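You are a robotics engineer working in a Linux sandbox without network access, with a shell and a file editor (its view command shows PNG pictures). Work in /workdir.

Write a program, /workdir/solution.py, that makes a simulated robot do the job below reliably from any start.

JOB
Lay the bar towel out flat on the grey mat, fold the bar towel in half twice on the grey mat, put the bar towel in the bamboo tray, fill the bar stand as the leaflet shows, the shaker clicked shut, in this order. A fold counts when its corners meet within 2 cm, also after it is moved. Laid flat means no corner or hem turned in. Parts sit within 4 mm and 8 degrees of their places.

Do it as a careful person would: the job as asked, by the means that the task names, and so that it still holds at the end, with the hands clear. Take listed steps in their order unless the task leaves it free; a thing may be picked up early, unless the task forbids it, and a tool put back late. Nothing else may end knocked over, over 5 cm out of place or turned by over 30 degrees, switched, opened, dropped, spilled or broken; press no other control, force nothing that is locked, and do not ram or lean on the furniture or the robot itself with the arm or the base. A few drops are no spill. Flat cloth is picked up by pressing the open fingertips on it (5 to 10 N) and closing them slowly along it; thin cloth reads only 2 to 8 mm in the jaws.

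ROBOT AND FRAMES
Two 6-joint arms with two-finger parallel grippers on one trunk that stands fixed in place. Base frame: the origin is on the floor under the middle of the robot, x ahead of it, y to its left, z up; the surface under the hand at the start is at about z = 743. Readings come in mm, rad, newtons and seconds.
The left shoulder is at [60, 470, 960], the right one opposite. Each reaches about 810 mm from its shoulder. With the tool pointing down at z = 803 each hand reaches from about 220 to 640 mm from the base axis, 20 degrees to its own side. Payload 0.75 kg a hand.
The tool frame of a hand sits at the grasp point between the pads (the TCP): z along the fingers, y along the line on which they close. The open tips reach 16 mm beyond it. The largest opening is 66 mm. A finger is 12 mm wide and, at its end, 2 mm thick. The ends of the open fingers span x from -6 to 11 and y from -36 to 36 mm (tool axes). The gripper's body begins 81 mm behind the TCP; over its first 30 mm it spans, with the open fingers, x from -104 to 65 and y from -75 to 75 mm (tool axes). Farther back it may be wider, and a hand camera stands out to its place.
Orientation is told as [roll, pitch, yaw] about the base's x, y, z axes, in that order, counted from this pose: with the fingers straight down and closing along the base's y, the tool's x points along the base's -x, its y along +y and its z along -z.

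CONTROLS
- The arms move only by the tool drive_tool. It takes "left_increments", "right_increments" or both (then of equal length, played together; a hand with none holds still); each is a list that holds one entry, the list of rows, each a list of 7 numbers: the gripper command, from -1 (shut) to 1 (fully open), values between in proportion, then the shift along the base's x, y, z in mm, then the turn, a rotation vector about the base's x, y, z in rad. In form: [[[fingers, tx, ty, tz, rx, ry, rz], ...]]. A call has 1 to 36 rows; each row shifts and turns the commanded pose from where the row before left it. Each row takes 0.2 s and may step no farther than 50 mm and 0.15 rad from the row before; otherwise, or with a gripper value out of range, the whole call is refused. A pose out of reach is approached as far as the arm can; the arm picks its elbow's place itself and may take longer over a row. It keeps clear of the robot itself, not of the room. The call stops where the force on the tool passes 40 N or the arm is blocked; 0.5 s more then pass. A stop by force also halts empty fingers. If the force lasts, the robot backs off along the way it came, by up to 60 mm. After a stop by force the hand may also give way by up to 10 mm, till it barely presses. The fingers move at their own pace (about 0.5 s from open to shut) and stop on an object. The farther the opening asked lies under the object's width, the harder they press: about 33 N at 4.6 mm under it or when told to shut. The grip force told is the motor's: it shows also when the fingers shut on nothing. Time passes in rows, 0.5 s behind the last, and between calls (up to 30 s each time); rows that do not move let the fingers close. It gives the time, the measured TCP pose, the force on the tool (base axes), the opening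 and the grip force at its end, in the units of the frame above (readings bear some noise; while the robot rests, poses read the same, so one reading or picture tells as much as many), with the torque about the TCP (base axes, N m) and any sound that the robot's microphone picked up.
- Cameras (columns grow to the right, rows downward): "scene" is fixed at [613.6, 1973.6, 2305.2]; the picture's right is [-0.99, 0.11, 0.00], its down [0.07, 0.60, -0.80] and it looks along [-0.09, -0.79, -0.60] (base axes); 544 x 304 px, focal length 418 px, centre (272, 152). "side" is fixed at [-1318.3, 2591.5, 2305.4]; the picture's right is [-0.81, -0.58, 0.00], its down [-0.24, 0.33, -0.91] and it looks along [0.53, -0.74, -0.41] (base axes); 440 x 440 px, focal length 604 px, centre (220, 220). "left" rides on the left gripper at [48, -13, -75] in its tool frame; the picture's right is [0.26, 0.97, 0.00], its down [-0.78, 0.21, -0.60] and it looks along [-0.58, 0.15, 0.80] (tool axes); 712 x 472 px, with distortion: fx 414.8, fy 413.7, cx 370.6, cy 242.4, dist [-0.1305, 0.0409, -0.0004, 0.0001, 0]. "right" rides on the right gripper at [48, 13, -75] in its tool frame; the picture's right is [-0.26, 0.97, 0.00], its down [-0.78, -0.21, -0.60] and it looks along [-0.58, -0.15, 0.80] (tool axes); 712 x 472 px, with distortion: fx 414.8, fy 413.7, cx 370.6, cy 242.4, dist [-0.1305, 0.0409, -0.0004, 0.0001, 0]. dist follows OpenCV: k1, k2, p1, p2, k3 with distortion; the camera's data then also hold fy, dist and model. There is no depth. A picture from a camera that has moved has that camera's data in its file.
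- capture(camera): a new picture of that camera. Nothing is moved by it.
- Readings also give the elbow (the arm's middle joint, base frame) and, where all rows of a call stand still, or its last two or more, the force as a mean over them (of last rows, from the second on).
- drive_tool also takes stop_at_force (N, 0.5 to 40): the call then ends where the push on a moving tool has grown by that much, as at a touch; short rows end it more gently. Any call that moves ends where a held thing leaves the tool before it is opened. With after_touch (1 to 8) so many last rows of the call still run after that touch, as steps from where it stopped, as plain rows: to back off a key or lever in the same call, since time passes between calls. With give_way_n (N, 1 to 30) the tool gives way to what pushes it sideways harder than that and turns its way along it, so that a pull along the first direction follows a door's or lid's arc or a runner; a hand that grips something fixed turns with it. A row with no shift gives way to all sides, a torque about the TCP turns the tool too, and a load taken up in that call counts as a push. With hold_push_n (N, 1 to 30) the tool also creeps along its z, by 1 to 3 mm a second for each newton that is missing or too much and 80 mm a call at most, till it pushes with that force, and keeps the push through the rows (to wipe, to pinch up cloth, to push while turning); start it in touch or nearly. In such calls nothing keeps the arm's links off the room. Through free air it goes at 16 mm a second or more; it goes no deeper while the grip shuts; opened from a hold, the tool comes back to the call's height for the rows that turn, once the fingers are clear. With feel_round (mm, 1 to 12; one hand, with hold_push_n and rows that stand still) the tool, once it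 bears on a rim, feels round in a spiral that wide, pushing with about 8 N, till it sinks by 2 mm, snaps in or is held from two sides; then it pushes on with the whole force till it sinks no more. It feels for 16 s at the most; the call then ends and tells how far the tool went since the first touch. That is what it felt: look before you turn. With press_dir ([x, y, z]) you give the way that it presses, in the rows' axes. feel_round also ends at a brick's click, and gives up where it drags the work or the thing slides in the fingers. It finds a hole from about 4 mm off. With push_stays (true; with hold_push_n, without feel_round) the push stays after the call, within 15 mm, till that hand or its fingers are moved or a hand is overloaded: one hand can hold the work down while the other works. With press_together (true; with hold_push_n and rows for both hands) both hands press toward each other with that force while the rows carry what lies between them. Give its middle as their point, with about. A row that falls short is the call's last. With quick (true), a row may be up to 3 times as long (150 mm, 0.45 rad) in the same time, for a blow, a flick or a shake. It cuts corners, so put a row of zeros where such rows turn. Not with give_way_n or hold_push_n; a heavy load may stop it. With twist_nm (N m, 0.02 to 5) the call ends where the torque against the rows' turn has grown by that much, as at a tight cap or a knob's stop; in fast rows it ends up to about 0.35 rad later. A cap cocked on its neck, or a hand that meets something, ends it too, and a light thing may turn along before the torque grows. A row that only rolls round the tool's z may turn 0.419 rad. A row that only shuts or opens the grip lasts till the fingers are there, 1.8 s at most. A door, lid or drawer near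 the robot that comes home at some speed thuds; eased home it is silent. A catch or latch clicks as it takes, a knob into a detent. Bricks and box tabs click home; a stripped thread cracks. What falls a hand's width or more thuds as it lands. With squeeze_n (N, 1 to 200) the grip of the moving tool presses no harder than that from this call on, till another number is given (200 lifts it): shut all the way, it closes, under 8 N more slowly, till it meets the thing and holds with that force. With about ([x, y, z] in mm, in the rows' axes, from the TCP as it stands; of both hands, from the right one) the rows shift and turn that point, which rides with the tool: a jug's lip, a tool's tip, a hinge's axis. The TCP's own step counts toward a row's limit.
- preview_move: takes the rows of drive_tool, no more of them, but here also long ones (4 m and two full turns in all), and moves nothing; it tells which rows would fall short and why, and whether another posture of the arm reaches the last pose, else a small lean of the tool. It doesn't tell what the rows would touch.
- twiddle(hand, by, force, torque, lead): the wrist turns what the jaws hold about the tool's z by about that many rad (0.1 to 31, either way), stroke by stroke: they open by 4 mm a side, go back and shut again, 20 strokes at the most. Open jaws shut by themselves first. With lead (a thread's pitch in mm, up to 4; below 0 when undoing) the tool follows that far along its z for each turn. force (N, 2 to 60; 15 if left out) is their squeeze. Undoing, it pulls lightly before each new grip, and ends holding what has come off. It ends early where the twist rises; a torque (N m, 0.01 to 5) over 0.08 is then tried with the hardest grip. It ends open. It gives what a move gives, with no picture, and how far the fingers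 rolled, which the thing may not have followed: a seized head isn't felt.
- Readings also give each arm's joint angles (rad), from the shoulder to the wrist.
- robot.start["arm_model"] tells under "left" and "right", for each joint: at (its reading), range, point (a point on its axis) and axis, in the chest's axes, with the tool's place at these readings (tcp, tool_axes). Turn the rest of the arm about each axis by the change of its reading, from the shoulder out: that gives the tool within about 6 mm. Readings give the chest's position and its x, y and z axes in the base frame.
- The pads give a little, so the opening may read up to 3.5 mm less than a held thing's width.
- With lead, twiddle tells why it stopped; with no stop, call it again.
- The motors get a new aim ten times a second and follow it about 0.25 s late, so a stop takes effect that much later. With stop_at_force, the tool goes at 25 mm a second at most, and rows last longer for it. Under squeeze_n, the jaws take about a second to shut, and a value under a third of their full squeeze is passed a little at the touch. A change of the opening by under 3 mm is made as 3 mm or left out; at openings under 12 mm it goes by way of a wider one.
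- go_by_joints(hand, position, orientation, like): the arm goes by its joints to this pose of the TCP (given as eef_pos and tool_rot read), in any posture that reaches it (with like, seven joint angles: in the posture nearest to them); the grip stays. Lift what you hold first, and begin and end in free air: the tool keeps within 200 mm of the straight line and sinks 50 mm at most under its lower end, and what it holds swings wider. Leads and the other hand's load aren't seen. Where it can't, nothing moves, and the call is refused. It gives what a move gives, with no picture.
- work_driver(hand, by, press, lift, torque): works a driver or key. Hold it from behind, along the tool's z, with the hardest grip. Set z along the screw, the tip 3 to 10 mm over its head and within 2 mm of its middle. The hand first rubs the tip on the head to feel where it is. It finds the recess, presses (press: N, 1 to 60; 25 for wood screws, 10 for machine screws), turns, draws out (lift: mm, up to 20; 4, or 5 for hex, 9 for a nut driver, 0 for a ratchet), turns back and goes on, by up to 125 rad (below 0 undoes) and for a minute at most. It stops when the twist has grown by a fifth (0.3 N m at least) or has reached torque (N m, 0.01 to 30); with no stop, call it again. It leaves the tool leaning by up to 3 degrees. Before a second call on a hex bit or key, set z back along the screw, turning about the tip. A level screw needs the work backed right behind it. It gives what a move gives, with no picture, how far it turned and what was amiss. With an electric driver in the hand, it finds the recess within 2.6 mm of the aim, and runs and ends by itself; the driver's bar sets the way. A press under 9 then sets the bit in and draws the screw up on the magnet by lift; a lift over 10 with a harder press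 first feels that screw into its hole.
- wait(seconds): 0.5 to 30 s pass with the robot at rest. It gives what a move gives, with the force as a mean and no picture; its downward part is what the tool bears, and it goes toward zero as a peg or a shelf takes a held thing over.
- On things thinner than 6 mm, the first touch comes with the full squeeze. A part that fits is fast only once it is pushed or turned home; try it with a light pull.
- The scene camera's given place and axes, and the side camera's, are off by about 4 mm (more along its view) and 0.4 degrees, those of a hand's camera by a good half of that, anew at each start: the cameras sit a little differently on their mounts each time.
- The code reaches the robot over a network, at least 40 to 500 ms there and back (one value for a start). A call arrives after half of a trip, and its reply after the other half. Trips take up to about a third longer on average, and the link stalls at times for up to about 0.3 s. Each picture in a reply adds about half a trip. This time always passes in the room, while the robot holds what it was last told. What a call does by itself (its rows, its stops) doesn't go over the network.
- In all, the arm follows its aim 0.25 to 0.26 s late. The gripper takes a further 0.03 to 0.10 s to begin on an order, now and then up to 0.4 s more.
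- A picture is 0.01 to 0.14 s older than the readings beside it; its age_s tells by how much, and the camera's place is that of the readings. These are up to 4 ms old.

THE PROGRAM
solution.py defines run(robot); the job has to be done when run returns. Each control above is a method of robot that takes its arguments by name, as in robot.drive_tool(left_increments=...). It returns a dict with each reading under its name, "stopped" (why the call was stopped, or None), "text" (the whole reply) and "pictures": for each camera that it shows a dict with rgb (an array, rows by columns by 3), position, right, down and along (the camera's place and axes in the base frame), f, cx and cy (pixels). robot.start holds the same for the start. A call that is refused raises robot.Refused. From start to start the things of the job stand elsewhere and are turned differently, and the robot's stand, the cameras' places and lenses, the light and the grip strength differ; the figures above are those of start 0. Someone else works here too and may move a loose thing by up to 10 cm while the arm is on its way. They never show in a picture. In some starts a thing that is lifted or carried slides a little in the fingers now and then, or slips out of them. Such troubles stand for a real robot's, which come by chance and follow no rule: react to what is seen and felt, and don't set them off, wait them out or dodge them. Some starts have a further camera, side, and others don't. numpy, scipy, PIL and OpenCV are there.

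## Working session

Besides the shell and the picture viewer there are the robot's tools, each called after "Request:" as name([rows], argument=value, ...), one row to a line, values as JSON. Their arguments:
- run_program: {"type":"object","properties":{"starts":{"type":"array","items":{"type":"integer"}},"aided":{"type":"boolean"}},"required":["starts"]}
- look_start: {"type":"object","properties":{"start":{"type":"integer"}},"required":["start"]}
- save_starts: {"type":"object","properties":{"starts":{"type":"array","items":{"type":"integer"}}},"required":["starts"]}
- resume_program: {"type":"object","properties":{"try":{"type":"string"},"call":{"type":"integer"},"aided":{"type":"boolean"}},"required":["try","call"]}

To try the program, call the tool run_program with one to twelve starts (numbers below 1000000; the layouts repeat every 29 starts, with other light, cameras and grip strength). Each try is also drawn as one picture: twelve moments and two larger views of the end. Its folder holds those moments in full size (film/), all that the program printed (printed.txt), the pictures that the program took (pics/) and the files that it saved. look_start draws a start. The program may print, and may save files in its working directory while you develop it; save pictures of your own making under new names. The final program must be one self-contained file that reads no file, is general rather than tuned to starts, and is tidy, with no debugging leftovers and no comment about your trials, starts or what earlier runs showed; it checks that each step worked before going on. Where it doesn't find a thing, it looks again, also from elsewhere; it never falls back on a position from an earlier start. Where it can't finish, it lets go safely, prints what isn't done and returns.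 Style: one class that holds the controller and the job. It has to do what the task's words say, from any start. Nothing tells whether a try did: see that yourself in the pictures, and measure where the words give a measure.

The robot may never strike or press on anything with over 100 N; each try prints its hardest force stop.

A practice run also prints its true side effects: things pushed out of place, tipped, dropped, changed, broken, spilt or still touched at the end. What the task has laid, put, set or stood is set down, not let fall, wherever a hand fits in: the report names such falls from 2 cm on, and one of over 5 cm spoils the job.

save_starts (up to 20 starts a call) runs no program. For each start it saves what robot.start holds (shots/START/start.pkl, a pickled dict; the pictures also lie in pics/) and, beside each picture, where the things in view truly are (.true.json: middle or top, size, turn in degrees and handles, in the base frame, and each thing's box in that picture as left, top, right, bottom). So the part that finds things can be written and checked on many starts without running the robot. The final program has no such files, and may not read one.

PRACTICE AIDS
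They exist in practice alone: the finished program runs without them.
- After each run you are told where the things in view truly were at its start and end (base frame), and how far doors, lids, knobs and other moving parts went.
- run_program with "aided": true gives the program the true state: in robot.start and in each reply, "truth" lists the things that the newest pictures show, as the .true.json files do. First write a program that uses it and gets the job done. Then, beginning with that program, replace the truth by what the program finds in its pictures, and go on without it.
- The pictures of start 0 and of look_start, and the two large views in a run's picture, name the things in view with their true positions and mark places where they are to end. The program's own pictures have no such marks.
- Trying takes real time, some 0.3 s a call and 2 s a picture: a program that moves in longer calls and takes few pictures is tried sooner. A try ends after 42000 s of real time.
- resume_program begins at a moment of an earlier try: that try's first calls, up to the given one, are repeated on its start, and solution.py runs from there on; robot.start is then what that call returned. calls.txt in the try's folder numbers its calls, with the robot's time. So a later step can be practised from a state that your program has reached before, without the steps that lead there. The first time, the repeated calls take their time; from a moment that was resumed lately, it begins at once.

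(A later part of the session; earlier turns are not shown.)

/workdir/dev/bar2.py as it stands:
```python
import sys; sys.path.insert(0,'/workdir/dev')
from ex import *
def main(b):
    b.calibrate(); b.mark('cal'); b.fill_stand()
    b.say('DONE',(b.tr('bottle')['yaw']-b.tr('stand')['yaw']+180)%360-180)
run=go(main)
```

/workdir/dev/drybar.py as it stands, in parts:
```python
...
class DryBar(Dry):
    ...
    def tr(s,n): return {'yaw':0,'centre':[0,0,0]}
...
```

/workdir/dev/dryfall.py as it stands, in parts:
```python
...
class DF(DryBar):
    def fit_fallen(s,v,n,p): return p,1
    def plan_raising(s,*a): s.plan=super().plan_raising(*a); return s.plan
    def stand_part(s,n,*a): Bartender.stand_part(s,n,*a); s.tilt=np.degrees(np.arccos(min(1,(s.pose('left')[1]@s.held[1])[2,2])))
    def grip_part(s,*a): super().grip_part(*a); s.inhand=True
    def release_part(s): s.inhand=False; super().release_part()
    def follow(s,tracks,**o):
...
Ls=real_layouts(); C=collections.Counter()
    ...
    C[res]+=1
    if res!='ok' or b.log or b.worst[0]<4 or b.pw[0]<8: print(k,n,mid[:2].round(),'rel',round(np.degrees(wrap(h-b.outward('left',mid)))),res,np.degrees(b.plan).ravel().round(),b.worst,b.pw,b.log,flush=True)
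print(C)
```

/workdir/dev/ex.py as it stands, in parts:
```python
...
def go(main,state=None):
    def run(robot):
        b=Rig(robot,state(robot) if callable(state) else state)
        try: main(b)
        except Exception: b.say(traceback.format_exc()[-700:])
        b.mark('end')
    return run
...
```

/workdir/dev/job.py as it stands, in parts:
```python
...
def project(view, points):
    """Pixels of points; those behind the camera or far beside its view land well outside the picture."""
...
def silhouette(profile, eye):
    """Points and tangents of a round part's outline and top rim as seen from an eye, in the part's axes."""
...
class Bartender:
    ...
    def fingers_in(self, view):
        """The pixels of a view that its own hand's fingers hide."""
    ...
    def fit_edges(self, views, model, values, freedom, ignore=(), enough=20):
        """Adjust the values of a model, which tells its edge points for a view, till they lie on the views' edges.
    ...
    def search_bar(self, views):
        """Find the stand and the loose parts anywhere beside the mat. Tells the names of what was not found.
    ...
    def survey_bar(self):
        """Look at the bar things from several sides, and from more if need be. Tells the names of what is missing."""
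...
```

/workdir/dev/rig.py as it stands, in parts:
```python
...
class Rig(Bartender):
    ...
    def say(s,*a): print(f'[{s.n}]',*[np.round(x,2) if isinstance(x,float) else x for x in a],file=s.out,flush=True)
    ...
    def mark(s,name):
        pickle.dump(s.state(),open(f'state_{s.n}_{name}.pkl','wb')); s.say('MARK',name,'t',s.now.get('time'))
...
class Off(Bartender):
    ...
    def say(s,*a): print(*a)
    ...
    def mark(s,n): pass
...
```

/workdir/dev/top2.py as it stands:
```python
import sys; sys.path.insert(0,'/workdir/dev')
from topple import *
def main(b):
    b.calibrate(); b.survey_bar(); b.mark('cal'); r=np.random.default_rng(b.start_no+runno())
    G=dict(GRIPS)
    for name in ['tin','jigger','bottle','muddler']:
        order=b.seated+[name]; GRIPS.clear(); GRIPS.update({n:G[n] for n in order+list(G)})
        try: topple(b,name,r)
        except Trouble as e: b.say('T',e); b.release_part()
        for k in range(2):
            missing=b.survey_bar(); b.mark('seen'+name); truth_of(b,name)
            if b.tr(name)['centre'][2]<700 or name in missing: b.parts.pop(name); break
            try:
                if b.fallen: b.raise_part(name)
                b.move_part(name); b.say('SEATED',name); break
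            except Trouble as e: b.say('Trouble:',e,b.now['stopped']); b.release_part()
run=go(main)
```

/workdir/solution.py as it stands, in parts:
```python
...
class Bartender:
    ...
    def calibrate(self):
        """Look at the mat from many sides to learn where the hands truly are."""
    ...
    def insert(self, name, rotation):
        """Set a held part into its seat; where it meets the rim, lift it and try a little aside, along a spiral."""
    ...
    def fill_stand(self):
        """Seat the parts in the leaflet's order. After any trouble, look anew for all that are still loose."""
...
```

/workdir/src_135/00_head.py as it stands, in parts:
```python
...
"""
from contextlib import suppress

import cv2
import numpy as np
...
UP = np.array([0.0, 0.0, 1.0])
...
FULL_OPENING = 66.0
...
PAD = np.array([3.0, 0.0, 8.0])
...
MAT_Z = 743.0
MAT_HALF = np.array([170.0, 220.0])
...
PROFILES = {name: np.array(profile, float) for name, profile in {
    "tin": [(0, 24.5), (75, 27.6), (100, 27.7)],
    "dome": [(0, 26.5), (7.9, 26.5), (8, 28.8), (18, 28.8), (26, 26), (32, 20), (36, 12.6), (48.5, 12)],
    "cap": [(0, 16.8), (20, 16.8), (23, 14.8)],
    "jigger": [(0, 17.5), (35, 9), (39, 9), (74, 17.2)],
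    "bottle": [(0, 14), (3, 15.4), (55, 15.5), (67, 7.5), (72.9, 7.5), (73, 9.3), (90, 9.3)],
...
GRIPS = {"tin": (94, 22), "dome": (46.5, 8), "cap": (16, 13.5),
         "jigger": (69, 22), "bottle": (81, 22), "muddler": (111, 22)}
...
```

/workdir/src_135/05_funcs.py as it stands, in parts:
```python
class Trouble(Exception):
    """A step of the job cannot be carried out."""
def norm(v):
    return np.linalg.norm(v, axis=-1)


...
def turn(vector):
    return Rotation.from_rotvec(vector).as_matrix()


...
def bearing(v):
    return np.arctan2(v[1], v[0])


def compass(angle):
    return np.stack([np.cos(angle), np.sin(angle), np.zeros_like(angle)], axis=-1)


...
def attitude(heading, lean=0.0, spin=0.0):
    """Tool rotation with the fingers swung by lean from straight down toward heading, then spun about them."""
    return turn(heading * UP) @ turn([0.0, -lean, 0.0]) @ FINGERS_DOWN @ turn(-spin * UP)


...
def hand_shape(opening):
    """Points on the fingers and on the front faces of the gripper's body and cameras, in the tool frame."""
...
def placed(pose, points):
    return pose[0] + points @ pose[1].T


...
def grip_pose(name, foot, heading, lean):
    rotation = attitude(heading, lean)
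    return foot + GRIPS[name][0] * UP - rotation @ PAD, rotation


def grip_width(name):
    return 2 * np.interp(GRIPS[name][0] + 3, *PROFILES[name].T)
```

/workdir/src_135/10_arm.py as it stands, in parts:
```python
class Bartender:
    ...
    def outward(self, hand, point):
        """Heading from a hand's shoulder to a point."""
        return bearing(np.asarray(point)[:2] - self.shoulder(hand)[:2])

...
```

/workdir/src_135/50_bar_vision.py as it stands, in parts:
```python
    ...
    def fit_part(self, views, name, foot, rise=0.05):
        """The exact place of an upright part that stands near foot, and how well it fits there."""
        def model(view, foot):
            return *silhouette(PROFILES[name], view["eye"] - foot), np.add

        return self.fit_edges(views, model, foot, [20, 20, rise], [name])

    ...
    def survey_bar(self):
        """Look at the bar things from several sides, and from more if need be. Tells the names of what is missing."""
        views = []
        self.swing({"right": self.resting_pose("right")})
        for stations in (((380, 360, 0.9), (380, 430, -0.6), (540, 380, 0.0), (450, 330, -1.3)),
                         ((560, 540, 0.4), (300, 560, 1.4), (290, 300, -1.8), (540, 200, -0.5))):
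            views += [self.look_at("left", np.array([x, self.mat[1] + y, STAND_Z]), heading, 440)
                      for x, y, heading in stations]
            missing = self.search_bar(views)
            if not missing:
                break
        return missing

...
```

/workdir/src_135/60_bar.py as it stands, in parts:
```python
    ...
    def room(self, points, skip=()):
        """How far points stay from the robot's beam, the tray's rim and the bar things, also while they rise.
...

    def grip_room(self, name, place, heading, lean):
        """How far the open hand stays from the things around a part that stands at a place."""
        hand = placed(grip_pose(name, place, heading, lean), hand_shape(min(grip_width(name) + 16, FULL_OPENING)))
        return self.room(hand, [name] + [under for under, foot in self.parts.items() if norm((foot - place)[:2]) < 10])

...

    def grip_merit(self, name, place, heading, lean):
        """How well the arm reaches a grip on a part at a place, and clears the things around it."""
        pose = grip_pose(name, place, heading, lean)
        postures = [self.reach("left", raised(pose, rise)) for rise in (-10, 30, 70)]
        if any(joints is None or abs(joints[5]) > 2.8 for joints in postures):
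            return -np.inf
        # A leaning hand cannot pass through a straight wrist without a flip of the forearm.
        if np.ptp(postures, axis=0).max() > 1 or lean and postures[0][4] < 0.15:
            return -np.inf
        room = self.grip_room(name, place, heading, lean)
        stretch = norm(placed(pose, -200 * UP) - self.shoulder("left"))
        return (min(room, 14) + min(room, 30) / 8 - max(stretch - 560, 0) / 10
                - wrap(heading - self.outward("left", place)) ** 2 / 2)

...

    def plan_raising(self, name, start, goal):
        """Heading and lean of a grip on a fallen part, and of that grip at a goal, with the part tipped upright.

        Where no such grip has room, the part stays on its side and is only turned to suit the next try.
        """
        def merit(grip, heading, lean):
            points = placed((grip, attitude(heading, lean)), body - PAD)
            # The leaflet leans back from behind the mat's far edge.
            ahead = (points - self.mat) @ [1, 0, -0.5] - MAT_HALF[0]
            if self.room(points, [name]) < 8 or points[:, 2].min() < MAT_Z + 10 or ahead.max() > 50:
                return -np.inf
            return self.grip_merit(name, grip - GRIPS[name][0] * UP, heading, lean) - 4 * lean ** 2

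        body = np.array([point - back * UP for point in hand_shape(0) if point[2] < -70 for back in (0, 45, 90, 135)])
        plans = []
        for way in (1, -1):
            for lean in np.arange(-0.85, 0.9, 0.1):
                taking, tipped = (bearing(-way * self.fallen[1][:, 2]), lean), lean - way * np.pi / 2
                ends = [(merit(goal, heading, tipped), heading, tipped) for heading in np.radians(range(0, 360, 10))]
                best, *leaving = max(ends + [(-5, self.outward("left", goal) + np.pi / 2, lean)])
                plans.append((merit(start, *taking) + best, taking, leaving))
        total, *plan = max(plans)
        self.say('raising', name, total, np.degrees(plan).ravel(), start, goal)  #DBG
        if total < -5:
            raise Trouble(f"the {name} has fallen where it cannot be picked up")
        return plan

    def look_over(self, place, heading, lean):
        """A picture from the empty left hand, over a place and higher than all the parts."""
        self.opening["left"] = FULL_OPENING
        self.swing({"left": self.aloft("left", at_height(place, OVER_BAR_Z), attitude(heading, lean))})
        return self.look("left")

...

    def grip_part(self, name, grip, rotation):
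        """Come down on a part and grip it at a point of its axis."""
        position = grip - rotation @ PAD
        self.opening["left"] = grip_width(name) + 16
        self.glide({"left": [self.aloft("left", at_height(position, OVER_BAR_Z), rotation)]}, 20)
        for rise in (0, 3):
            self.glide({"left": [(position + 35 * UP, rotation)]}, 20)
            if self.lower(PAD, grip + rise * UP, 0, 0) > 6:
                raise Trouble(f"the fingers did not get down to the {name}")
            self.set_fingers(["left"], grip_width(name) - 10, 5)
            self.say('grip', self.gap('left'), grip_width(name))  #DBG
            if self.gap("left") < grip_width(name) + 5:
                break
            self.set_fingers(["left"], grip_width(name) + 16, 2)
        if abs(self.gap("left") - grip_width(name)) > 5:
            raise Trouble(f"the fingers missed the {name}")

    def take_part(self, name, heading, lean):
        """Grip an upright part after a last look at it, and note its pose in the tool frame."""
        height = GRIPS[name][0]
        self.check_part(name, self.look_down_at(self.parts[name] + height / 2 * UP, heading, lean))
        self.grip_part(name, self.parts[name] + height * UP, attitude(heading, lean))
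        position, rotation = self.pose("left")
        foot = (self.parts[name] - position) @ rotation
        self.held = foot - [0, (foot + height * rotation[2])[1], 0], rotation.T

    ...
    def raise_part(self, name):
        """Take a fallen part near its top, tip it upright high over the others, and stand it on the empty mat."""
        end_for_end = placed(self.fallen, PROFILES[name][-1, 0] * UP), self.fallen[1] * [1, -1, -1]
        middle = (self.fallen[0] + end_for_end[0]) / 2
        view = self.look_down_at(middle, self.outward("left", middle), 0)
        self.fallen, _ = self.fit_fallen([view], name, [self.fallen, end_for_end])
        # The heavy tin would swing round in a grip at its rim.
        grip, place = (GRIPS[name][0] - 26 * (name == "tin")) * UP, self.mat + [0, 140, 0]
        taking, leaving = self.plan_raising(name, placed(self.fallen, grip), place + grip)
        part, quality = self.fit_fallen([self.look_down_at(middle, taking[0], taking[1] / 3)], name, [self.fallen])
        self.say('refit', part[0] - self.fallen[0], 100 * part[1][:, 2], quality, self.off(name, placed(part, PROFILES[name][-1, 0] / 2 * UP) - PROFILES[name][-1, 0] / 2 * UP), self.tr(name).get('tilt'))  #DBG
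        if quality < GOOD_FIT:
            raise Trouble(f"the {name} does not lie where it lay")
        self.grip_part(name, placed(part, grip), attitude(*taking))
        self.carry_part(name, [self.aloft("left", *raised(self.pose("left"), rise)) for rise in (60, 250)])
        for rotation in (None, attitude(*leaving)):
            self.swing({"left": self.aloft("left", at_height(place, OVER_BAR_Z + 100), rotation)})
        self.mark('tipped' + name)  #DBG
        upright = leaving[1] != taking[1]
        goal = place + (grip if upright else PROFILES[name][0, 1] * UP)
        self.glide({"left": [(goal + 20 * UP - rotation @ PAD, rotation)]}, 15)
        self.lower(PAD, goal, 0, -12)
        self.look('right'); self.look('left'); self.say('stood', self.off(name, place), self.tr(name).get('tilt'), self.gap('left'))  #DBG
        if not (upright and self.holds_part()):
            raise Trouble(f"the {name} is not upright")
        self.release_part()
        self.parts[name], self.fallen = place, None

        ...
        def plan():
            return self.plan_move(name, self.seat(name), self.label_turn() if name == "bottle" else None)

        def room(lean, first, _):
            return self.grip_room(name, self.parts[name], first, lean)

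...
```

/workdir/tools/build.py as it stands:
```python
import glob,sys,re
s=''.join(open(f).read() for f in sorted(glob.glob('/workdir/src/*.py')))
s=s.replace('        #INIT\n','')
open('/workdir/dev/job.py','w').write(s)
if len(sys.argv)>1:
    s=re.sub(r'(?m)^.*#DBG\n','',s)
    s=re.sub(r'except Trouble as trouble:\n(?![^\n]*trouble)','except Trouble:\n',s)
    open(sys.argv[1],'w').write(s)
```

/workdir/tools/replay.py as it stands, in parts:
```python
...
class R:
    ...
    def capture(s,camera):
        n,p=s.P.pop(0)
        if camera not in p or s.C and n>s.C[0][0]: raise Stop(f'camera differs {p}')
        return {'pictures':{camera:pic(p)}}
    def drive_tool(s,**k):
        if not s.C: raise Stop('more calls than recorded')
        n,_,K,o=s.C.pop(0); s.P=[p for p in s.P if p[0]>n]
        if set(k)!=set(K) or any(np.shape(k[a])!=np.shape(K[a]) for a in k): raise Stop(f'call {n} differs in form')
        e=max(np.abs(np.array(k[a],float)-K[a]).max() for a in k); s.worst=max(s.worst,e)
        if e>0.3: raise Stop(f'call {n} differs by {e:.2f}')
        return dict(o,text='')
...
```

```bash
cd /workdir && python3 - <<'E'
import re
def sub(f,a,b):
    s=open('src/'+f).read(); assert s.count(a)==1,(a,s.count(a)); open('src/'+f,'w').write(s.replace(a,b))
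sub('05_funcs.py','''def grip_width(name):
    return 2 * np.interp(GRIPS[name][0] + 3, *PROFILES[name].T)''','''def grip_width(name, height=None):
    """How wide a part is at its usual grip, or at another height."""
    return 2 * np.interp((height or GRIPS[name][0]) + 3, *PROFILES[name].T)''')
f='60_bar.py'
sub(f,'''    def grip_room(self, name, place, heading, lean):''','''    def grip_room(self, name, place, heading, lean, height=None):''')
sub(f,'''        hand = placed(grip_pose(name, place, heading, lean), hand_shape(min(grip_width(name) + 16, FULL_OPENING)))
''','''        opening = min(grip_width(name, height) + 16, FULL_OPENING)
        hand = placed(grip_pose(name, place, heading, lean), hand_shape(opening))
''')
sub(f,'def grip_merit(self, name, place, heading, lean):','def grip_merit(self, name, place, heading, lean, height=None):')
sub(f,'room = self.grip_room(name, place, heading, lean)','room = self.grip_room(name, place, heading, lean, height)')
s=open('src/'+f).read(); a=s.index('    def plan_raising'); b=s.index('    def look_over')
s=s[:a]+'''    def plan_raising(self, name, place):
        """A grip on a fallen part: its height on the part, its heading and lean, and these with the part tipped upright.

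        Where no such grip has room, the part is brought to the place on its side, turned to suit the next try.
        """
        def merit(grip, heading, lean, height):
            points = placed((grip, attitude(heading, lean)), body - PAD)
            # The leaflet leans back from behind the mat's far edge.
            ahead = (points - self.mat) @ [1, 0, -0.5] - MAT_HALF[0]
            if self.room(points, [name]) < 8 or points[:, 2].min() < MAT_Z + 10 or ahead.max() > 50:
                return -np.inf
            return self.grip_merit(name, grip - GRIPS[name][0] * UP, heading, lean, height) - 4 * lean ** 2

        body = np.array([point - back * UP for point in hand_shape(0) if point[2] < -70 for back in (0, 45, 90, 135)])
        # The heavy tin would swing round in a grip at its rim.
        top, plans = GRIPS[name][0] - 26 * (name == "tin"), []
        for way, lean in product((1, -1), np.arange(-0.85, 0.9, 0.1)):
            taking, tipped = (bearing(-way * self.fallen[1][:, 2]), lean), lean - way * np.pi / 2
            lying = -5, self.outward("left", place) + np.pi / 2, lean
            upright = max((merit(place + top * UP, heading, tipped, top), heading, tipped)
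                          for heading in np.radians(range(0, 360, 10)))
            for height, (best, *leaving) in zip(np.linspace(top, 15, 3), (max(upright, lying), lying, lying)):
                plans.append((merit(placed(self.fallen, height * UP), *taking, height) + best, height, taking, leaving))
        total, *plan = max(plans)
        self.say('raising', name, total, plan[0], np.degrees(plan[1:]).ravel())  #DBG
        if total < -5:
            raise Trouble(f"the {name} has fallen where it cannot be picked up")
        return plan

'''+s[b:]
open('src/'+f,'w').write(s)
sub('00_head.py','from contextlib import suppress\n','from contextlib import suppress\nfrom itertools import product\n')
s=open('src/'+f).read(); a=s.index('    def grip_part'); b=s.index('    def take_part')
t=s[a:b].replace('def grip_part(self, name, grip, rotation):','def grip_part(self, name, grip, rotation, width):').replace('grip_width(name)','width')
open('src/'+f,'w').write(s[:a]+t+s[b:])
sub(f,'self.grip_part(name, self.parts[name] + height * UP, attitude(heading, lean))','self.grip_part(name, self.parts[name] + height * UP, attitude(heading, lean), grip_width(name))')
sub(f,'''        # The heavy tin would swing round in a grip at its rim.
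        grip, place = (GRIPS[name][0] - 26 * (name == "tin")) * UP, self.mat + [0, 140, 0]
        taking, leaving = self.plan_raising(name, placed(self.fallen, grip), place + grip)
''','''        place = self.mat + [0, 140, 0]
        height, taking, leaving = self.plan_raising(name, place)
''')
sub(f,'self.grip_part(name, placed(part, grip), attitude(*taking))','self.grip_part(name, placed(part, height * UP), attitude(*taking), grip_width(name, height))')
sub(f,'goal = place + (grip if upright else PROFILES[name][0, 1] * UP)','goal = place + (height if upright else PROFILES[name][0, 1]) * UP')
E
python3 tools/build.py
cat > dev/dry322.py <<'E'
import sys; sys.argv=[sys.argv[0],'0','0']
from dryfall import *
for L in Ls.values():
    b=DF(L,0)
    if norm(b.parts['tin'][:2]-[366,462])<4: break
for deg in (150,157,164):
    h=np.radians(deg); mid=np.array([342,470,767.]); b.fallen=(mid-50*compass(h),turn(h*UP)@turn([0,np.pi/2,0])); b.parts['tin']=b.fallen[0]; b.cur='tin'
    b.say=lambda *a:print(*a)
    try: b.plan_raising('tin',b.mat+[0,140,0])
    except Trouble as e: print(e)
E
cd dev; python3 dry322.py; (python3 dryfall.py 0 40 | tail -1 & python3 dryfall.py 40 80 | tail -1; wait)
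```

```text
Counter()
raising tin 11.770346450187152 15.0 [-30.  -20.1  47.7 -20.1]
raising tin 12.435834043019359 15.0 [-23.  -14.3  47.7 -14.3]
raising tin 12.628998189321589 15.0 [-16.   -8.6  47.7  -8.6]Traceback (most recent call last):
  File "/workdir/dev/dryfall.py", line 26, in <module>
    try: b.raise_part(n); res='ok'
         ~~~~~~~~~~~~^^^
  File "/workdir/dev/job.py", line 2073, in raise_part
    height, taking, leaving = self.plan_raising(name, place)
                              ~~~~~~~~~~~~~~~~~^^^^^^^^^^^^^
  File "/workdir/dev/dryfall.py", line 5, in plan_raising
    def plan_raising(s,*a): s.plan=super().plan_raising(*a); return s.plan
                                   ~~~~~~~~~~~~~~~~~~~~^^^^
  File "/workdir/dev/job.py", line 1867, in plan_raising
    taking, tipped = (bearing(-way * self.fallen[1][:, 2]), lean), lean - way * np.pi / 2
                                     ~~~~~~~~~~~~~~^^^^^^
TypeError: tuple indices must be integers or slices, not tuple
Traceback (most recent call last):
  File "/workdir/dev/dryfall.py", line 26, in <module>
    try: b.raise_part(n); res='ok'
         ~~~~~~~~~~~~^^^
  File "/workdir/dev/job.py", line 2073, in raise_part
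    height, taking, leaving = self.plan_raising(name, place)
                              ~~~~~~~~~~~~~~~~~^^^^^^^^^^^^^
  File "/workdir/dev/dryfall.py", line 5, in plan_raising
    def plan_raising(s,*a): s.plan=super().plan_raising(*a); return s.plan
                                   ~~~~~~~~~~~~~~~~~~~~^^^^
  File "/workdir/dev/job.py", line 1867, in plan_raising
    taking, tipped = (bearing(-way * self.fallen[1][:, 2]), lean), lean - way * np.pi / 2
                                     ~~~~~~~~~~~~~~^^^^^^
TypeError: tuple indices must be integers or slices, not tuple
```

```bash
cd /workdir; cd dev; sed -i 's/def fit_fallen(s,v,n,p): return p,1/def fit_fallen(s,v,n,p): return p[0],1/; s/np.degrees(b.plan).ravel()/np.degrees(b.plan[-2:]).ravel()/' dryfall.py; (python3 dryfall.py 0 50 > /tmp/f1 & python3 dryfall.py 50 100 > /tmp/f2; wait); cat /tmp/f1 /tmp/f2 | cut -c1-150 | tail -16; cd ..; cp dev/bar2.py solution.py
```

```text
Traceback (most recent call last):
  File "/workdir/dev/dryfall.py", line 26, in <module>
    try: b.raise_part(n); res='ok'
         ~~~~~~~~~~~~^^^
  File "/workdir/dev/job.py", line 2079, in raise_part
    self.carry_part(name, [self.aloft("left", *raised(self.pose("left"), rise)) for rise in (60, 250)])
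    ~~~~~~~~~~~~~~~^^^^^^^^^^^^^^^^^^^^^^^^^^^^^^^^^^^^^^^^^^^^^^^^^^^^^^^^^^^^^^^^^^^^^^^^^^^^^^^^^^^^
  File "/workdir/dev/job.py", line 1977, in carry_part
    if self.glide({"left": path}, step) or not self.holds_part():
       ~~~~~~~~~~^^^^^^^^^^^^^^^^^^^^^^
  File "/workdir/dev/job.py", line 582, in glide
    return self.follow({hand: track[1:] for hand, track in tracks.items()}, **options)
           ~~~~~~~~~~~^^^^^^^^^^^^^^^^^^^^^^^^^^^^^^^^^^^^^^^^^^^^^^^^^^^^^^^^^^^^^^^^
  File "/workdir/dev/dryfall.py", line 13, in follow
    P=placed(s.true_pose('left',q),placed(s.held,pts))
                                   ~~~~~~^^^^^^^^^^^^
  File "/workdir/dev/job.py", line 316, in placed
    return pose[0] + points @ pose[1].T
           ~~~~^^^
TypeError: 'NoneType' object is not subscriptable
Traceback (most recent call last):
  File "/workdir/dev/dryfall.py", line 26, in <module>
    try: b.raise_part(n); res='ok'
         ~~~~~~~~~~~~^^^
  File "/workdir/dev/job.py", line 2079, in raise_part
    self.carry_part(name, [self.aloft("left", *raised(self.pose("left"), rise)) for rise in (60, 250)])
    ~~~~~~~~~~~~~~~^^^^^^^^^^^^^^^^^^^^^^^^^^^^^^^^^^^^^^^^^^^^^^^^^^^^^^^^^^^^^^^^^^^^^^^^^^^^^^^^^^^^
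  File "/workdir/dev/job.py", line 1977, in carry_part
    if self.glide({"left": path}, step) or not self.holds_part():
       ~~~~~~~~~~^^^^^^^^^^^^^^^^^^^^^^
  File "/workdir/dev/job.py", line 582, in glide
    return self.follow({hand: track[1:] for hand, track in tracks.items()}, **options)
           ~~~~~~~~~~~^^^^^^^^^^^^^^^^^^^^^^^^^^^^^^^^^^^^^^^^^^^^^^^^^^^^^^^^^^^^^^^^
  File "/workdir/dev/dryfall.py", line 13, in follow
    P=placed(s.true_pose('left',q),placed(s.held,pts))
                                   ~~~~~~^^^^^^^^^^^^
  File "/workdir/dev/job.py", line 316, in placed
    return pose[0] + points @ pose[1].T
           ~~~~^^^
TypeError: 'NoneType' object is not subscriptable
```

Request:
resume_program(try="135_start322", call=292, aided=true)

```text
start 322: the program crashed; ended at 621 s after 0 calls; force stops 0; side effects: none; picture: runs/136_start322/film.png
truly, at the start (base frame, mm): bar towel middle [665.0, -371.0, 761.0], its own corners [[697.0, -425.0, 742.0], [770.0, -352.0, 757.0], [742.0, -324.0, 757.0], [605.0, -469.0, 741.0]], 20% lying open; grey mat top [456.0, -30.0, 743.0], turned -90.0 degrees; towel tray top [378.0, -436.0, 746.0], turned -92.0 degrees; bamboo bar stand middle [557.0, 428.0, 755.0], turned -5.0 degrees; gold shaker tin middle [366.0, 462.0, 790.0], turned -98.0 degrees; gold jigger middle [291.0, 447.0, 777.0], turned -27.0 degrees; small bitters bottle middle [355.0, 279.0, 785.0], turned -124.0 degrees; wooden muddler middle [297.0, 386.0, 802.0], turned -73.0 degrees; gold strainer dome middle [438.0, 319.0, 764.0], turned -104.0 degrees; gold shaker cap middle [544.0, 309.0, 751.0], turned 163.0 degrees; bamboo tray middle [378.0, -436.0, 751.0], turned -92.0 degrees
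truly, at the end (base frame, mm): bar towel middle [375.0, -439.0, 749.0], its own corners [[444.0, -349.0, 753.0], [442.0, -352.0, 747.0], [441.0, -360.0, 761.0], [438.0, -355.0, 763.0]], 26% lying open; grey mat top [456.0, -30.0, 743.0], turned -90.0 degrees; towel tray top [377.0, -440.0, 746.0], turned -92.0 degrees; bamboo bar stand middle [557.0, 428.0, 755.0], turned -5.0 degrees; gold shaker tin middle [342.0, 470.0, 767.0], turned -113.0 degrees; gold jigger middle [291.0, 447.0, 777.0], turned -27.0 degrees; small bitters bottle middle [355.0, 279.0, 785.0], turned -124.0 degrees; wooden muddler middle [297.0, 386.0, 802.0], turned -73.0 degrees; gold strainer dome middle [438.0, 319.0, 764.0], turned -104.0 degrees; gold shaker cap middle [544.0, 309.0, 751.0], turned 163.0 degrees; bamboo tray middle [377.0, -440.0, 751.0], turned -92.0 degrees; leaflet middle [818.0, 262.0, 873.0], turned -87.0 degrees
Traceback (most recent call last):
  File "/workdir/dev/ex.py", line 4, in run
    b=Rig(robot,state(robot) if callable(state) else state)
  File "/workdir/dev/rig.py", line 28, in __init__
    else: super().__init__(Tap(robot,s))
          ~~~~~~~~~~~~~~~~^^^^^^^^^^^^^^
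  File "/workdir/dev/job.py", line 369, in __init__
    self.mount = {hand: self.read_mount(robot.start, hand) for hand in HANDS}
                        ~~~~~~~~~~~~~~~^^^^^^^^^^^^^^^^^^^
  File "/workdir/dev/job.py", line 404, in read_mount
    picture = start["pictures"][hand]
              ~~~~~~~~~~~~~~~~~^^^^^^
KeyError: 'left'
```

```bash
cd /workdir && cat > dev/bar3.py <<'E'
import sys,pickle,glob; sys.path.insert(0,'/workdir/dev')
from ex import *
def main(b):
    b.calibrate(); b.mark('cal'); b.fill_stand()
    b.say('DONE',(b.tr('bottle')['yaw']-b.tr('stand')['yaw']+180)%360-180)
def run(robot):
    robot.drive_tool(left_increments=[[[1,0,0,0,0,0,0]]*4],right_increments=[[[1,0,0,0,0,0,0]]*4])
    robot.start.update(robot.wait(seconds=2))
    robot.start['pictures']={h:robot.capture(camera=h)['pictures'][h] for h in ('left','right')}
    robot.start.setdefault('arm_model',pickle.load(open(glob.glob('/workdir/shots/*/start.pkl')[0],'rb'))['arm_model'])
    go(main)(robot)
E
cp dev/bar3.py solution.py; cd dev; sed -i "s/super().grip_part(\*a); s.inhand=True/super().grip_part(*a); s.inhand=True; p,R=s.pose('left'); s.held=((s.fallen[0]-p)@R,R.T@s.fallen[1])/; s/    def release_part(s): s.inhand/    def gap(s,h): return max(s.opening[h],grip_width(s.cur,s.plan[0])) if h=='left' and s.opening[h]>0 and s.cur else s.opening[h]\n&/" dryfall.py; (python3 dryfall.py 0 50 > /tmp/f1 2>&1 & python3 dryfall.py 50 100 > /tmp/f2 2>&1; wait); cat /tmp/f1 /tmp/f2 | cut -c1-140 | grep -v "raise_part \[" | tail -12
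```

```text
8 bottle [593. 315.] rel 174 raise_part>plan_raising>plan_raising [0.] (33, 'bottle l swing beam 314') (99, '') []
32 muddler [421. 360.] rel 133 ok [-64.  43.  20. -47.] (-125, 'muddler l lower beam -125') (56, 'glide') ['jump muddler 6.88 lower', 'jump 
41 bottle [551. 267.] rel -40 raise_part>plan_raising>plan_raising [0.] (53, 'bottle l swing beam 272') (99, '') []
47 tin [582. 339.] rel 86 ok [ 72. -14. 260.  76.] (-2, 'tin l lower beam 341') (15, 'glide') []
Counter({'ok': 38, 'raise_part': 10, 'raise_part>plan_raising>plan_raising': 2})
70 bottle [237. 460.] rel 87 raise_part>plan_raising>plan_raising [0.] (88, 'bottle l swing beam 88') (99, '') []
71 muddler [452. 452.] rel -129 raise_part>grip_part>grip_part>lower>lower [ 48.  49. 230. -41.] (81, 'muddler l lower beam 134') (99, '') [
77 tin [223. 308.] rel -31 ok [-75. -14. 250.  76.] (-3, 'tin l lower beam -3') (12, 'glide') []
Counter({'ok': 35, 'raise_part': 13, 'raise_part>plan_raising>plan_raising': 1, 'raise_part>grip_part>grip_part>lower>lower': 1})
```

Request:
resume_program(try="135_start322", call=292, aided=true)

```text
start 322: the program ran to its end; ended at 1257 s after 264 calls; force stops 0; side effects: none; picture: runs/137_start322/film.png
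truly, at the start (base frame, mm): bar towel middle [665.0, -371.0, 761.0], its own corners [[697.0, -425.0, 742.0], [770.0, -352.0, 757.0], [742.0, -324.0, 757.0], [605.0, -469.0, 741.0]], 20% lying open; grey mat top [456.0, -30.0, 743.0], turned -90.0 degrees; towel tray top [378.0, -436.0, 746.0], turned -92.0 degrees; bamboo bar stand middle [557.0, 428.0, 755.0], turned -5.0 degrees; gold shaker tin middle [366.0, 462.0, 790.0], turned -98.0 degrees; gold jigger middle [291.0, 447.0, 777.0], turned -27.0 degrees; small bitters bottle middle [355.0, 279.0, 785.0], turned -124.0 degrees; wooden muddler middle [297.0, 386.0, 802.0], turned -73.0 degrees; gold strainer dome middle [438.0, 319.0, 764.0], turned -104.0 degrees; gold shaker cap middle [544.0, 309.0, 751.0], turned 163.0 degrees; bamboo tray middle [378.0, -436.0, 751.0], turned -92.0 degrees
truly, at the end (base frame, mm): bar towel middle [375.0, -439.0, 749.0], its own corners [[444.0, -349.0, 753.0], [442.0, -352.0, 747.0], [441.0, -360.0, 761.0], [438.0, -355.0, 763.0]], 26% lying open; grey mat top [456.0, -30.0, 743.0], turned -90.0 degrees; towel tray top [377.0, -440.0, 746.0], turned -92.0 degrees; bamboo bar stand middle [557.0, 428.0, 755.0], turned -5.0 degrees; gold shaker tin middle [436.0, 85.0, 770.0], turned -44.0 degrees; gold jigger middle [291.0, 447.0, 777.0], turned -27.0 degrees; small bitters bottle middle [355.0, 279.0, 785.0], turned -124.0 degrees; wooden muddler middle [297.0, 386.0, 802.0], turned -73.0 degrees; gold strainer dome middle [438.0, 319.0, 764.0], turned -104.0 degrees; gold shaker cap middle [544.0, 309.0, 751.0], turned 163.0 degrees; bamboo tray middle [377.0, -440.0, 751.0], turned -92.0 degrees
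```

```bash
cd /workdir; grep -E "bar|fallen|raising|refit|grip |Trouble|stood|check|plan" runs/137_start322/out.txt | cut -c1-150 | head -22; tail -2 runs/137_start322/out.txt | cut -c1-200
```

```text
[62] fallen tin [387.2 451.7 765. ] [-92.9  36.8   4.6] 0.78 0.25
[62] bar {'stand': 95, 'tin': 78, 'dome': 93, 'cap': 93, 'jigger': 87, 'bottle': 93, 'muddler': 83}
[64] raising tin 12.39 15.0 [-21.8  -8.6  47.8  -8.6]
[66] refit [-0.3 -0.6 -0.2] [-92.9  36.8   4.9] 0.92 [-0.1 -1.   0.1] 87
[77] grip 48.9 50.49
[92] stood [21.3 24.1 23. ] 87 48.3
[92] Trouble: the tin is not upright None [459.7 114.2 770.5]
[104] bar {'stand': 91, 'tin': 100, 'dome': 85, 'cap': 90, 'jigger': 73, 'bottle': 91, 'muddler': 72}
[104] plan tin 35.5 [  0. 300. 354.]
[108] check tin [ 1.6  1.8 -0. ] 0.09 [-147.3  -41.8   20. ] 87
[108] Trouble: the tin is not where it should be None [270.5  65.1 940.2]
[119] bar {'stand': 93, 'tin': 100, 'dome': 88, 'cap': 89, 'jigger': 80, 'bottle': 92, 'muddler': 77}
[119] plan tin 35.5 [  0. 300. 354.]
[123] check tin [7.7 0.8 0. ] 0.13 [-137.9  -40.1   20. ] 87
[123] Trouble: the tin is not where it should be None [274.   69.5 938.8]
[134] bar {'stand': 100, 'tin': 100, 'dome': 97, 'cap': 93, 'jigger': 87, 'bottle': 93, 'muddler': 78}
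[134] plan tin 35.5 [  0. 300. 354.]
[138] check tin [ 2.1 -2.2  0. ] 0.11 [-146.7  -38.1   20. ] 87
[138] Trouble: the tin is not where it should be None [272.5  73.4 940.4]
[149] bar {'stand': 97, 'tin': 100, 'dome': 93, 'cap': 92, 'jigger': 75, 'bottle': 93, 'muddler': 75}
[149] plan tin 35.5 [  0. 300. 354.]
[153] check tin [ 1.6 -7.7  0. ] 0.11 [-147.8  -35.8   20. ] 87

[260] MARK end t 1256.9
```

```bash
cd /workdir && cat > tools/cnt.py <<'E'
# cnt.py FILE RUN_startS..: replay; prints for each survey fit the quality with enough=20 and the count of points
import sys
exec(open('/workdir/tools/replay.py').read().split('for d in sys.argv[2:]')[0])
B=sol.Bartender; old=B.fit_edges; OUT=[]
def fe(s,views,model,values,freedom,ignore=(),enough=20):
    v,q=old(s,views,model,values,freedom,ignore,enough)
    if len(views)>=4 and len(v)==3:
        q2=old(s,views,model,values,freedom,ignore,10000)[1]; OUT.append((round(q2*10000/max(q,1e-9)),ignore[0],round(float(q),2),len(views)))
    return v,q
B.fit_edges=fe
for d in sys.argv[2:]:
    OUT.clear(); r=R('/workdir/runs/'+d)
    try: b=B(r); b.calibrate(); b.survey_bar()
    except Stop as e: print(e)
    print(d[9:],sorted(OUT)[0],end='; ')
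E
(python3 tools/cnt.py fallback_135.py $(cd runs; ls -d 124_* 127_*) > /tmp/c1 2>&1 & python3 tools/cnt.py fallback_122.py $(cd runs; ls -d 121_*) > /tmp/c2 2>&1; wait); cat /tmp/c1 /tmp/c2 | cut -c1-900
cat > /tmp/v.py <<'E'
import sys,pickle,glob,cv2,numpy as np; sys.path.insert(0,'/workdir/dev')
import job
print({n:job.silhouette(p,np.array([300,0,300.])).shape[1] for n,p in job.PROFILES.items()})
for f in sorted(glob.glob('runs/137_start322/v/*')):
    k=int(f.split('/')[-1][:4])
    if 96<k<=104:
        v=pickle.load(open(f,'rb'))
        print(k,[job.project(v,np.array(p,float)).round().tolist() for p in ([289,43,790],[436,85,770])])
E
python3 /tmp/v.py
```

```text
267 (118, 'jigger', 0.88, 4); 268 (43, 'jigger', 0.78, 4); 269 (86, 'jigger', 0.86, 4); 270 (183, 'bottle', 0.87, 4); 271 (52, 'jigger', 0.83, 4); 272 (123, 'jigger', 0.86, 4); 273 (75, 'jigger', 0.84, 4); 274 (98, 'jigger', 0.81, 8); 275 (119, 'bottle', 0.83, 4); 276 (64, 'bottle', 0.94, 4); 277 (43, 'jigger', 0.83, 4); 278 (151, 'muddler', 0.84, 4); 110 (43, 'tin', 0.93, 4); 139 (44, 'tin', 0.91, 4); 52 (44, 'tin', 0.91, 4); 57 (162, 'jigger', 0.77, 4); 81 (45, 'tin', 0.91, 4); 86 (163, 'jigger', 0.84, 4); 215 (62, 'jigger', 0.95, 4); 216 (90, 'jigger', 0.91, 8); 217 (102, 'bottle', 0.86, 4); 218 (64, 'bottle', 0.92, 4); 219 (43, 'jigger', 0.86, 4); 220 (103, 'muddler', 0.88, 4); 221 (86, 'cap', 0.71, 4); 222 (75, 'jigger', 0.84, 4); 232 (175, 'jigger', 0.86, 4); 233 (118, 'jigger', 0.86, 4); 234 (116, 'jigger', 0.92, 4); 235 (70, 'jigger', 0.86, 4); Traceback (most recent call last):
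  File "/tmp/v.py", line 3, in <module>
    print({n:job.silhouette(p,np.array([300,0,300.])).shape[1] for n,p in job.PROFILES.items()})
             ^^^^^^^^^^^^^^^^^^^^^^^^^^^^^^^^^^^^^^^^^^^^^^
AttributeError: 'tuple' object has no attribute 'shape'
```

```bash
cd /workdir; cat > /tmp/v.py <<'E'
import sys,pickle,glob,cv2,os,numpy as np; sys.path.insert(0,'/workdir/dev')
sys.argv=['x','/workdir/dev/job.py']
exec(open('/workdir/tools/replay.py').read().split('for d in sys.argv[2:]')[0])
d='runs/137_start322'; B=sol.Bartender; B.say=lambda s,*a:print(*a); np.set_printoptions(precision=0,suppress=True)
b=B.__new__(B); b.mat=np.array([456,-30,743.]); b.seated=[]; b.parts={}
P=sorted((p for p in glob.glob(d+'/pics/*.png')),key=lambda p:int(os.path.basename(p).split('_')[0])); F=sorted(glob.glob(d+'/v/*')); P=P[-len(F):]
V={int(f.split('/')[-1][:4]):dict(pickle.load(open(f,'rb')),rgb=cv2.imread(p)[...,::-1].copy()) for f,p in zip(F,P)}
b.finger_shadow={'left':b.fingers_in(dict(V[104],gap=63.9))}
old=B.fit_edges
for a,z in ((96,104),(111,119),(126,134)):
    views=[v for k,v in V.items() if a<k<=z]; print(b.search_bar(views),b.parts['tin'])
    m=lambda view,foot:(*sol.silhouette(sol.PROFILES['tin'],view['eye']-foot),np.add)
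    print('hits per view',[round(1e4*b.fit_edges([v],m,b.parts['tin'],[.1,.1,.05],['tin'],10000)[1]) for v in views])
E
python3 /tmp/v.py 2>&1 | tail -12
```

```text
fallen tin [469. 120. 765.] [-66. -75.   4.] 0.6005450765690313 0.3715564657261979
bar {'stand': 91, 'tin': 60, 'dome': 86, 'cap': 89, 'jigger': 78, 'bottle': 92, 'muddler': 74}
[] [469. 120. 765.]
hits per view [9, 2, 9, 4]
fallen tin [468. 122. 765.] [-65. -76.   4.] 0.6436586726283255 0.3278347181542297
bar {'stand': 93, 'tin': 64, 'dome': 88, 'cap': 88, 'jigger': 93, 'bottle': 92, 'muddler': 81}
[] [468. 122. 765.]
hits per view [7, 2, 6, 4]
fallen tin [468. 122. 765.] [-65. -76.   4.] 0.7709821739063415 0.3556823690432442
bar {'stand': 100, 'tin': 77, 'dome': 97, 'cap': 93, 'jigger': 92, 'bottle': 93, 'muddler': 80}
[] [468. 122. 765.]
hits per view [9, 3, 5, 4]
```

```bash
cd /workdir && ls runs/137_start322 | tr '\n' ' '; f=$(ls runs/137_start322/*cal*.pkl | grep -v calls | head -1); sed -i "s#^b.finger_shadow=.*#b.finger_shadow=pickle.load(open('$f','rb'))['finger_shadow']#" /tmp/v.py; python3 /tmp/v.py 2>&1 | tail -9 | cut -c1-120
```

```text
calls.pkl calls.txt film film.png moves.txt out.txt pics printed.txt solution.py state_260_end.pkl state_53_cal.pkl state_81_tippedtin.pkl v bar {'stand': 91, 'tin': 96, 'dome': 86, 'cap': 89, 'jigger': 74, 'bottle': 92, 'muddler': 73}
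[] [287.  47. 740.]
hits per view [0, 0, 0, 26]
bar {'stand': 93, 'tin': 100, 'dome': 88, 'cap': 88, 'jigger': 84, 'bottle': 92, 'muddler': 77}
[] [290.  46. 740.]
hits per view [0, 0, 0, 29]
bar {'stand': 100, 'tin': 100, 'dome': 97, 'cap': 93, 'jigger': 83, 'bottle': 93, 'muddler': 77}
[] [287.  48. 740.]
hits per view [0, 0, 0, 29]
```

```bash
cd /workdir && sed -i 's/return self.fit_edges(views, model, foot, \[20, 20, rise\], \[name\])/return self.fit_edges(views, model, foot, [20, 20, rise], [name], min(20 * len(views), 60))/' src/50_bar_vision.py && python3 tools/build.py /tmp/new.py && python3 tools/build.py && python3 tools/lint.py /tmp/new.py | tail -2 | head -1; python3 /tmp/v.py | grep "^\["; (python3 tools/replay.py /tmp/new.py 127_start52 127_start110 124_start268 & python3 tools/replay.py /tmp/new.py 127_start57 127_start81 124_start277; wait)
```

```text
2134 lines; >120: 1 max 121
[] [469. 120. 765.]
[] [216.  68. 765.]
[] [468. 122. 765.]
127_start57 same to the end; left 0 worst 0
127_start81 same to the end; left 0 worst 0
124_start277 call 159 differs by 0.35 worst 0.35
127_start52 same to the end; left 0 worst 0
127_start110 same to the end; left 0 worst 0
124_start268 call 155 differs by 0.35 worst 0.3549
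```

Request:
resume_program(try="135_start322", call=292, aided=true)

```text
start 322: the program ran to its end; ended at 1277 s after 376 calls; force stops 0; side effects: none; picture: runs/138_start322/film.png
truly, at the start (base frame, mm): bar towel middle [665.0, -371.0, 761.0], its own corners [[697.0, -425.0, 742.0], [770.0, -352.0, 757.0], [742.0, -324.0, 757.0], [605.0, -469.0, 741.0]], 20% lying open; grey mat top [456.0, -30.0, 743.0], turned -90.0 degrees; towel tray top [378.0, -436.0, 746.0], turned -92.0 degrees; bamboo bar stand middle [557.0, 428.0, 755.0], turned -5.0 degrees; gold shaker tin middle [366.0, 462.0, 790.0], turned -98.0 degrees; gold jigger middle [291.0, 447.0, 777.0], turned -27.0 degrees; small bitters bottle middle [355.0, 279.0, 785.0], turned -124.0 degrees; wooden muddler middle [297.0, 386.0, 802.0], turned -73.0 degrees; gold strainer dome middle [438.0, 319.0, 764.0], turned -104.0 degrees; gold shaker cap middle [544.0, 309.0, 751.0], turned 163.0 degrees; bamboo tray middle [378.0, -436.0, 751.0], turned -92.0 degrees
truly, at the end (base frame, mm): bar towel middle [375.0, -439.0, 749.0], its own corners [[444.0, -349.0, 753.0], [442.0, -352.0, 747.0], [441.0, -360.0, 761.0], [438.0, -355.0, 763.0]], 26% lying open; grey mat top [456.0, -30.0, 743.0], turned -90.0 degrees; towel tray top [377.0, -440.0, 746.0], turned -92.0 degrees; bamboo bar stand middle [557.0, 427.0, 755.0], turned -5.0 degrees; gold shaker tin middle [483.0, 432.0, 798.0], turned 4.0 degrees; gold jigger middle [549.0, 428.0, 785.0], turned -125.0 degrees; small bitters bottle middle [601.0, 423.0, 793.0], turned -4.0 degrees; wooden muddler middle [646.0, 419.0, 810.0], turned -61.0 degrees; gold strainer dome middle [483.0, 432.0,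 865.0], turned -86.0 degrees; gold shaker cap middle [483.0, 432.0, 887.0], turned 175.0 degrees; leaflet middle [818.0, 262.0, 873.0], turned -87.0 degrees; bamboo tray middle [377.0, -440.0, 751.0], turned -92.0 degrees
```

```bash
cd /workdir; grep -E "fallen|raising|Trouble|stood" runs/138_start322/out.txt | cut -c1-110 | head -16; awk 'length>120' /tmp/new.py
```

```text
[62] fallen tin [388.3 451.7 764.9] [-92.9  36.8   4.5] 0.84 0.27
[64] raising tin 12.35 15.0 [-21.8  -8.6  47.8  -8.6]
[89] stood [23.2 26.  23. ] 87 49.2
[89] Trouble: the tin is not upright None [459.9 114.6 771.7]
[101] fallen tin [468.6 117.9 765. ] [-66.9 -74.2   3.9] 0.69 0.29
[103] raising tin 28.67 68.0 [-133.1  -31.5  270.    58.5]
[136] stood [ 0.3 -2.  -1. ] 3 54.6
        """A grip on a fallen part: its height on the part, its heading and lean, and these with the part tipped upright.
```

```bash
cd /workdir && python3 - <<'E'
def sub(f,a,b):
    s=open('src/'+f).read(); assert s.count(a)==1,(a,s.count(a)); open('src/'+f,'w').write(s.replace(a,b))
sub('60_bar.py','A grip on a fallen part: its height on the part, its heading and lean, and these with the part tipped upright.','A grip on a fallen part: its height on the part, its heading and lean, and these once the part is upright.')
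sub('50_bar_vision.py','            if not missing:\n','            if not (missing or self.fallen):\n')
E
python3 tools/build.py /tmp/new.py; python3 tools/build.py; python3 tools/lint.py /tmp/new.py | tail -2 | head -1; cp dev/top2.py solution.py
```

```text
2134 lines; >120: 0 max 120
```

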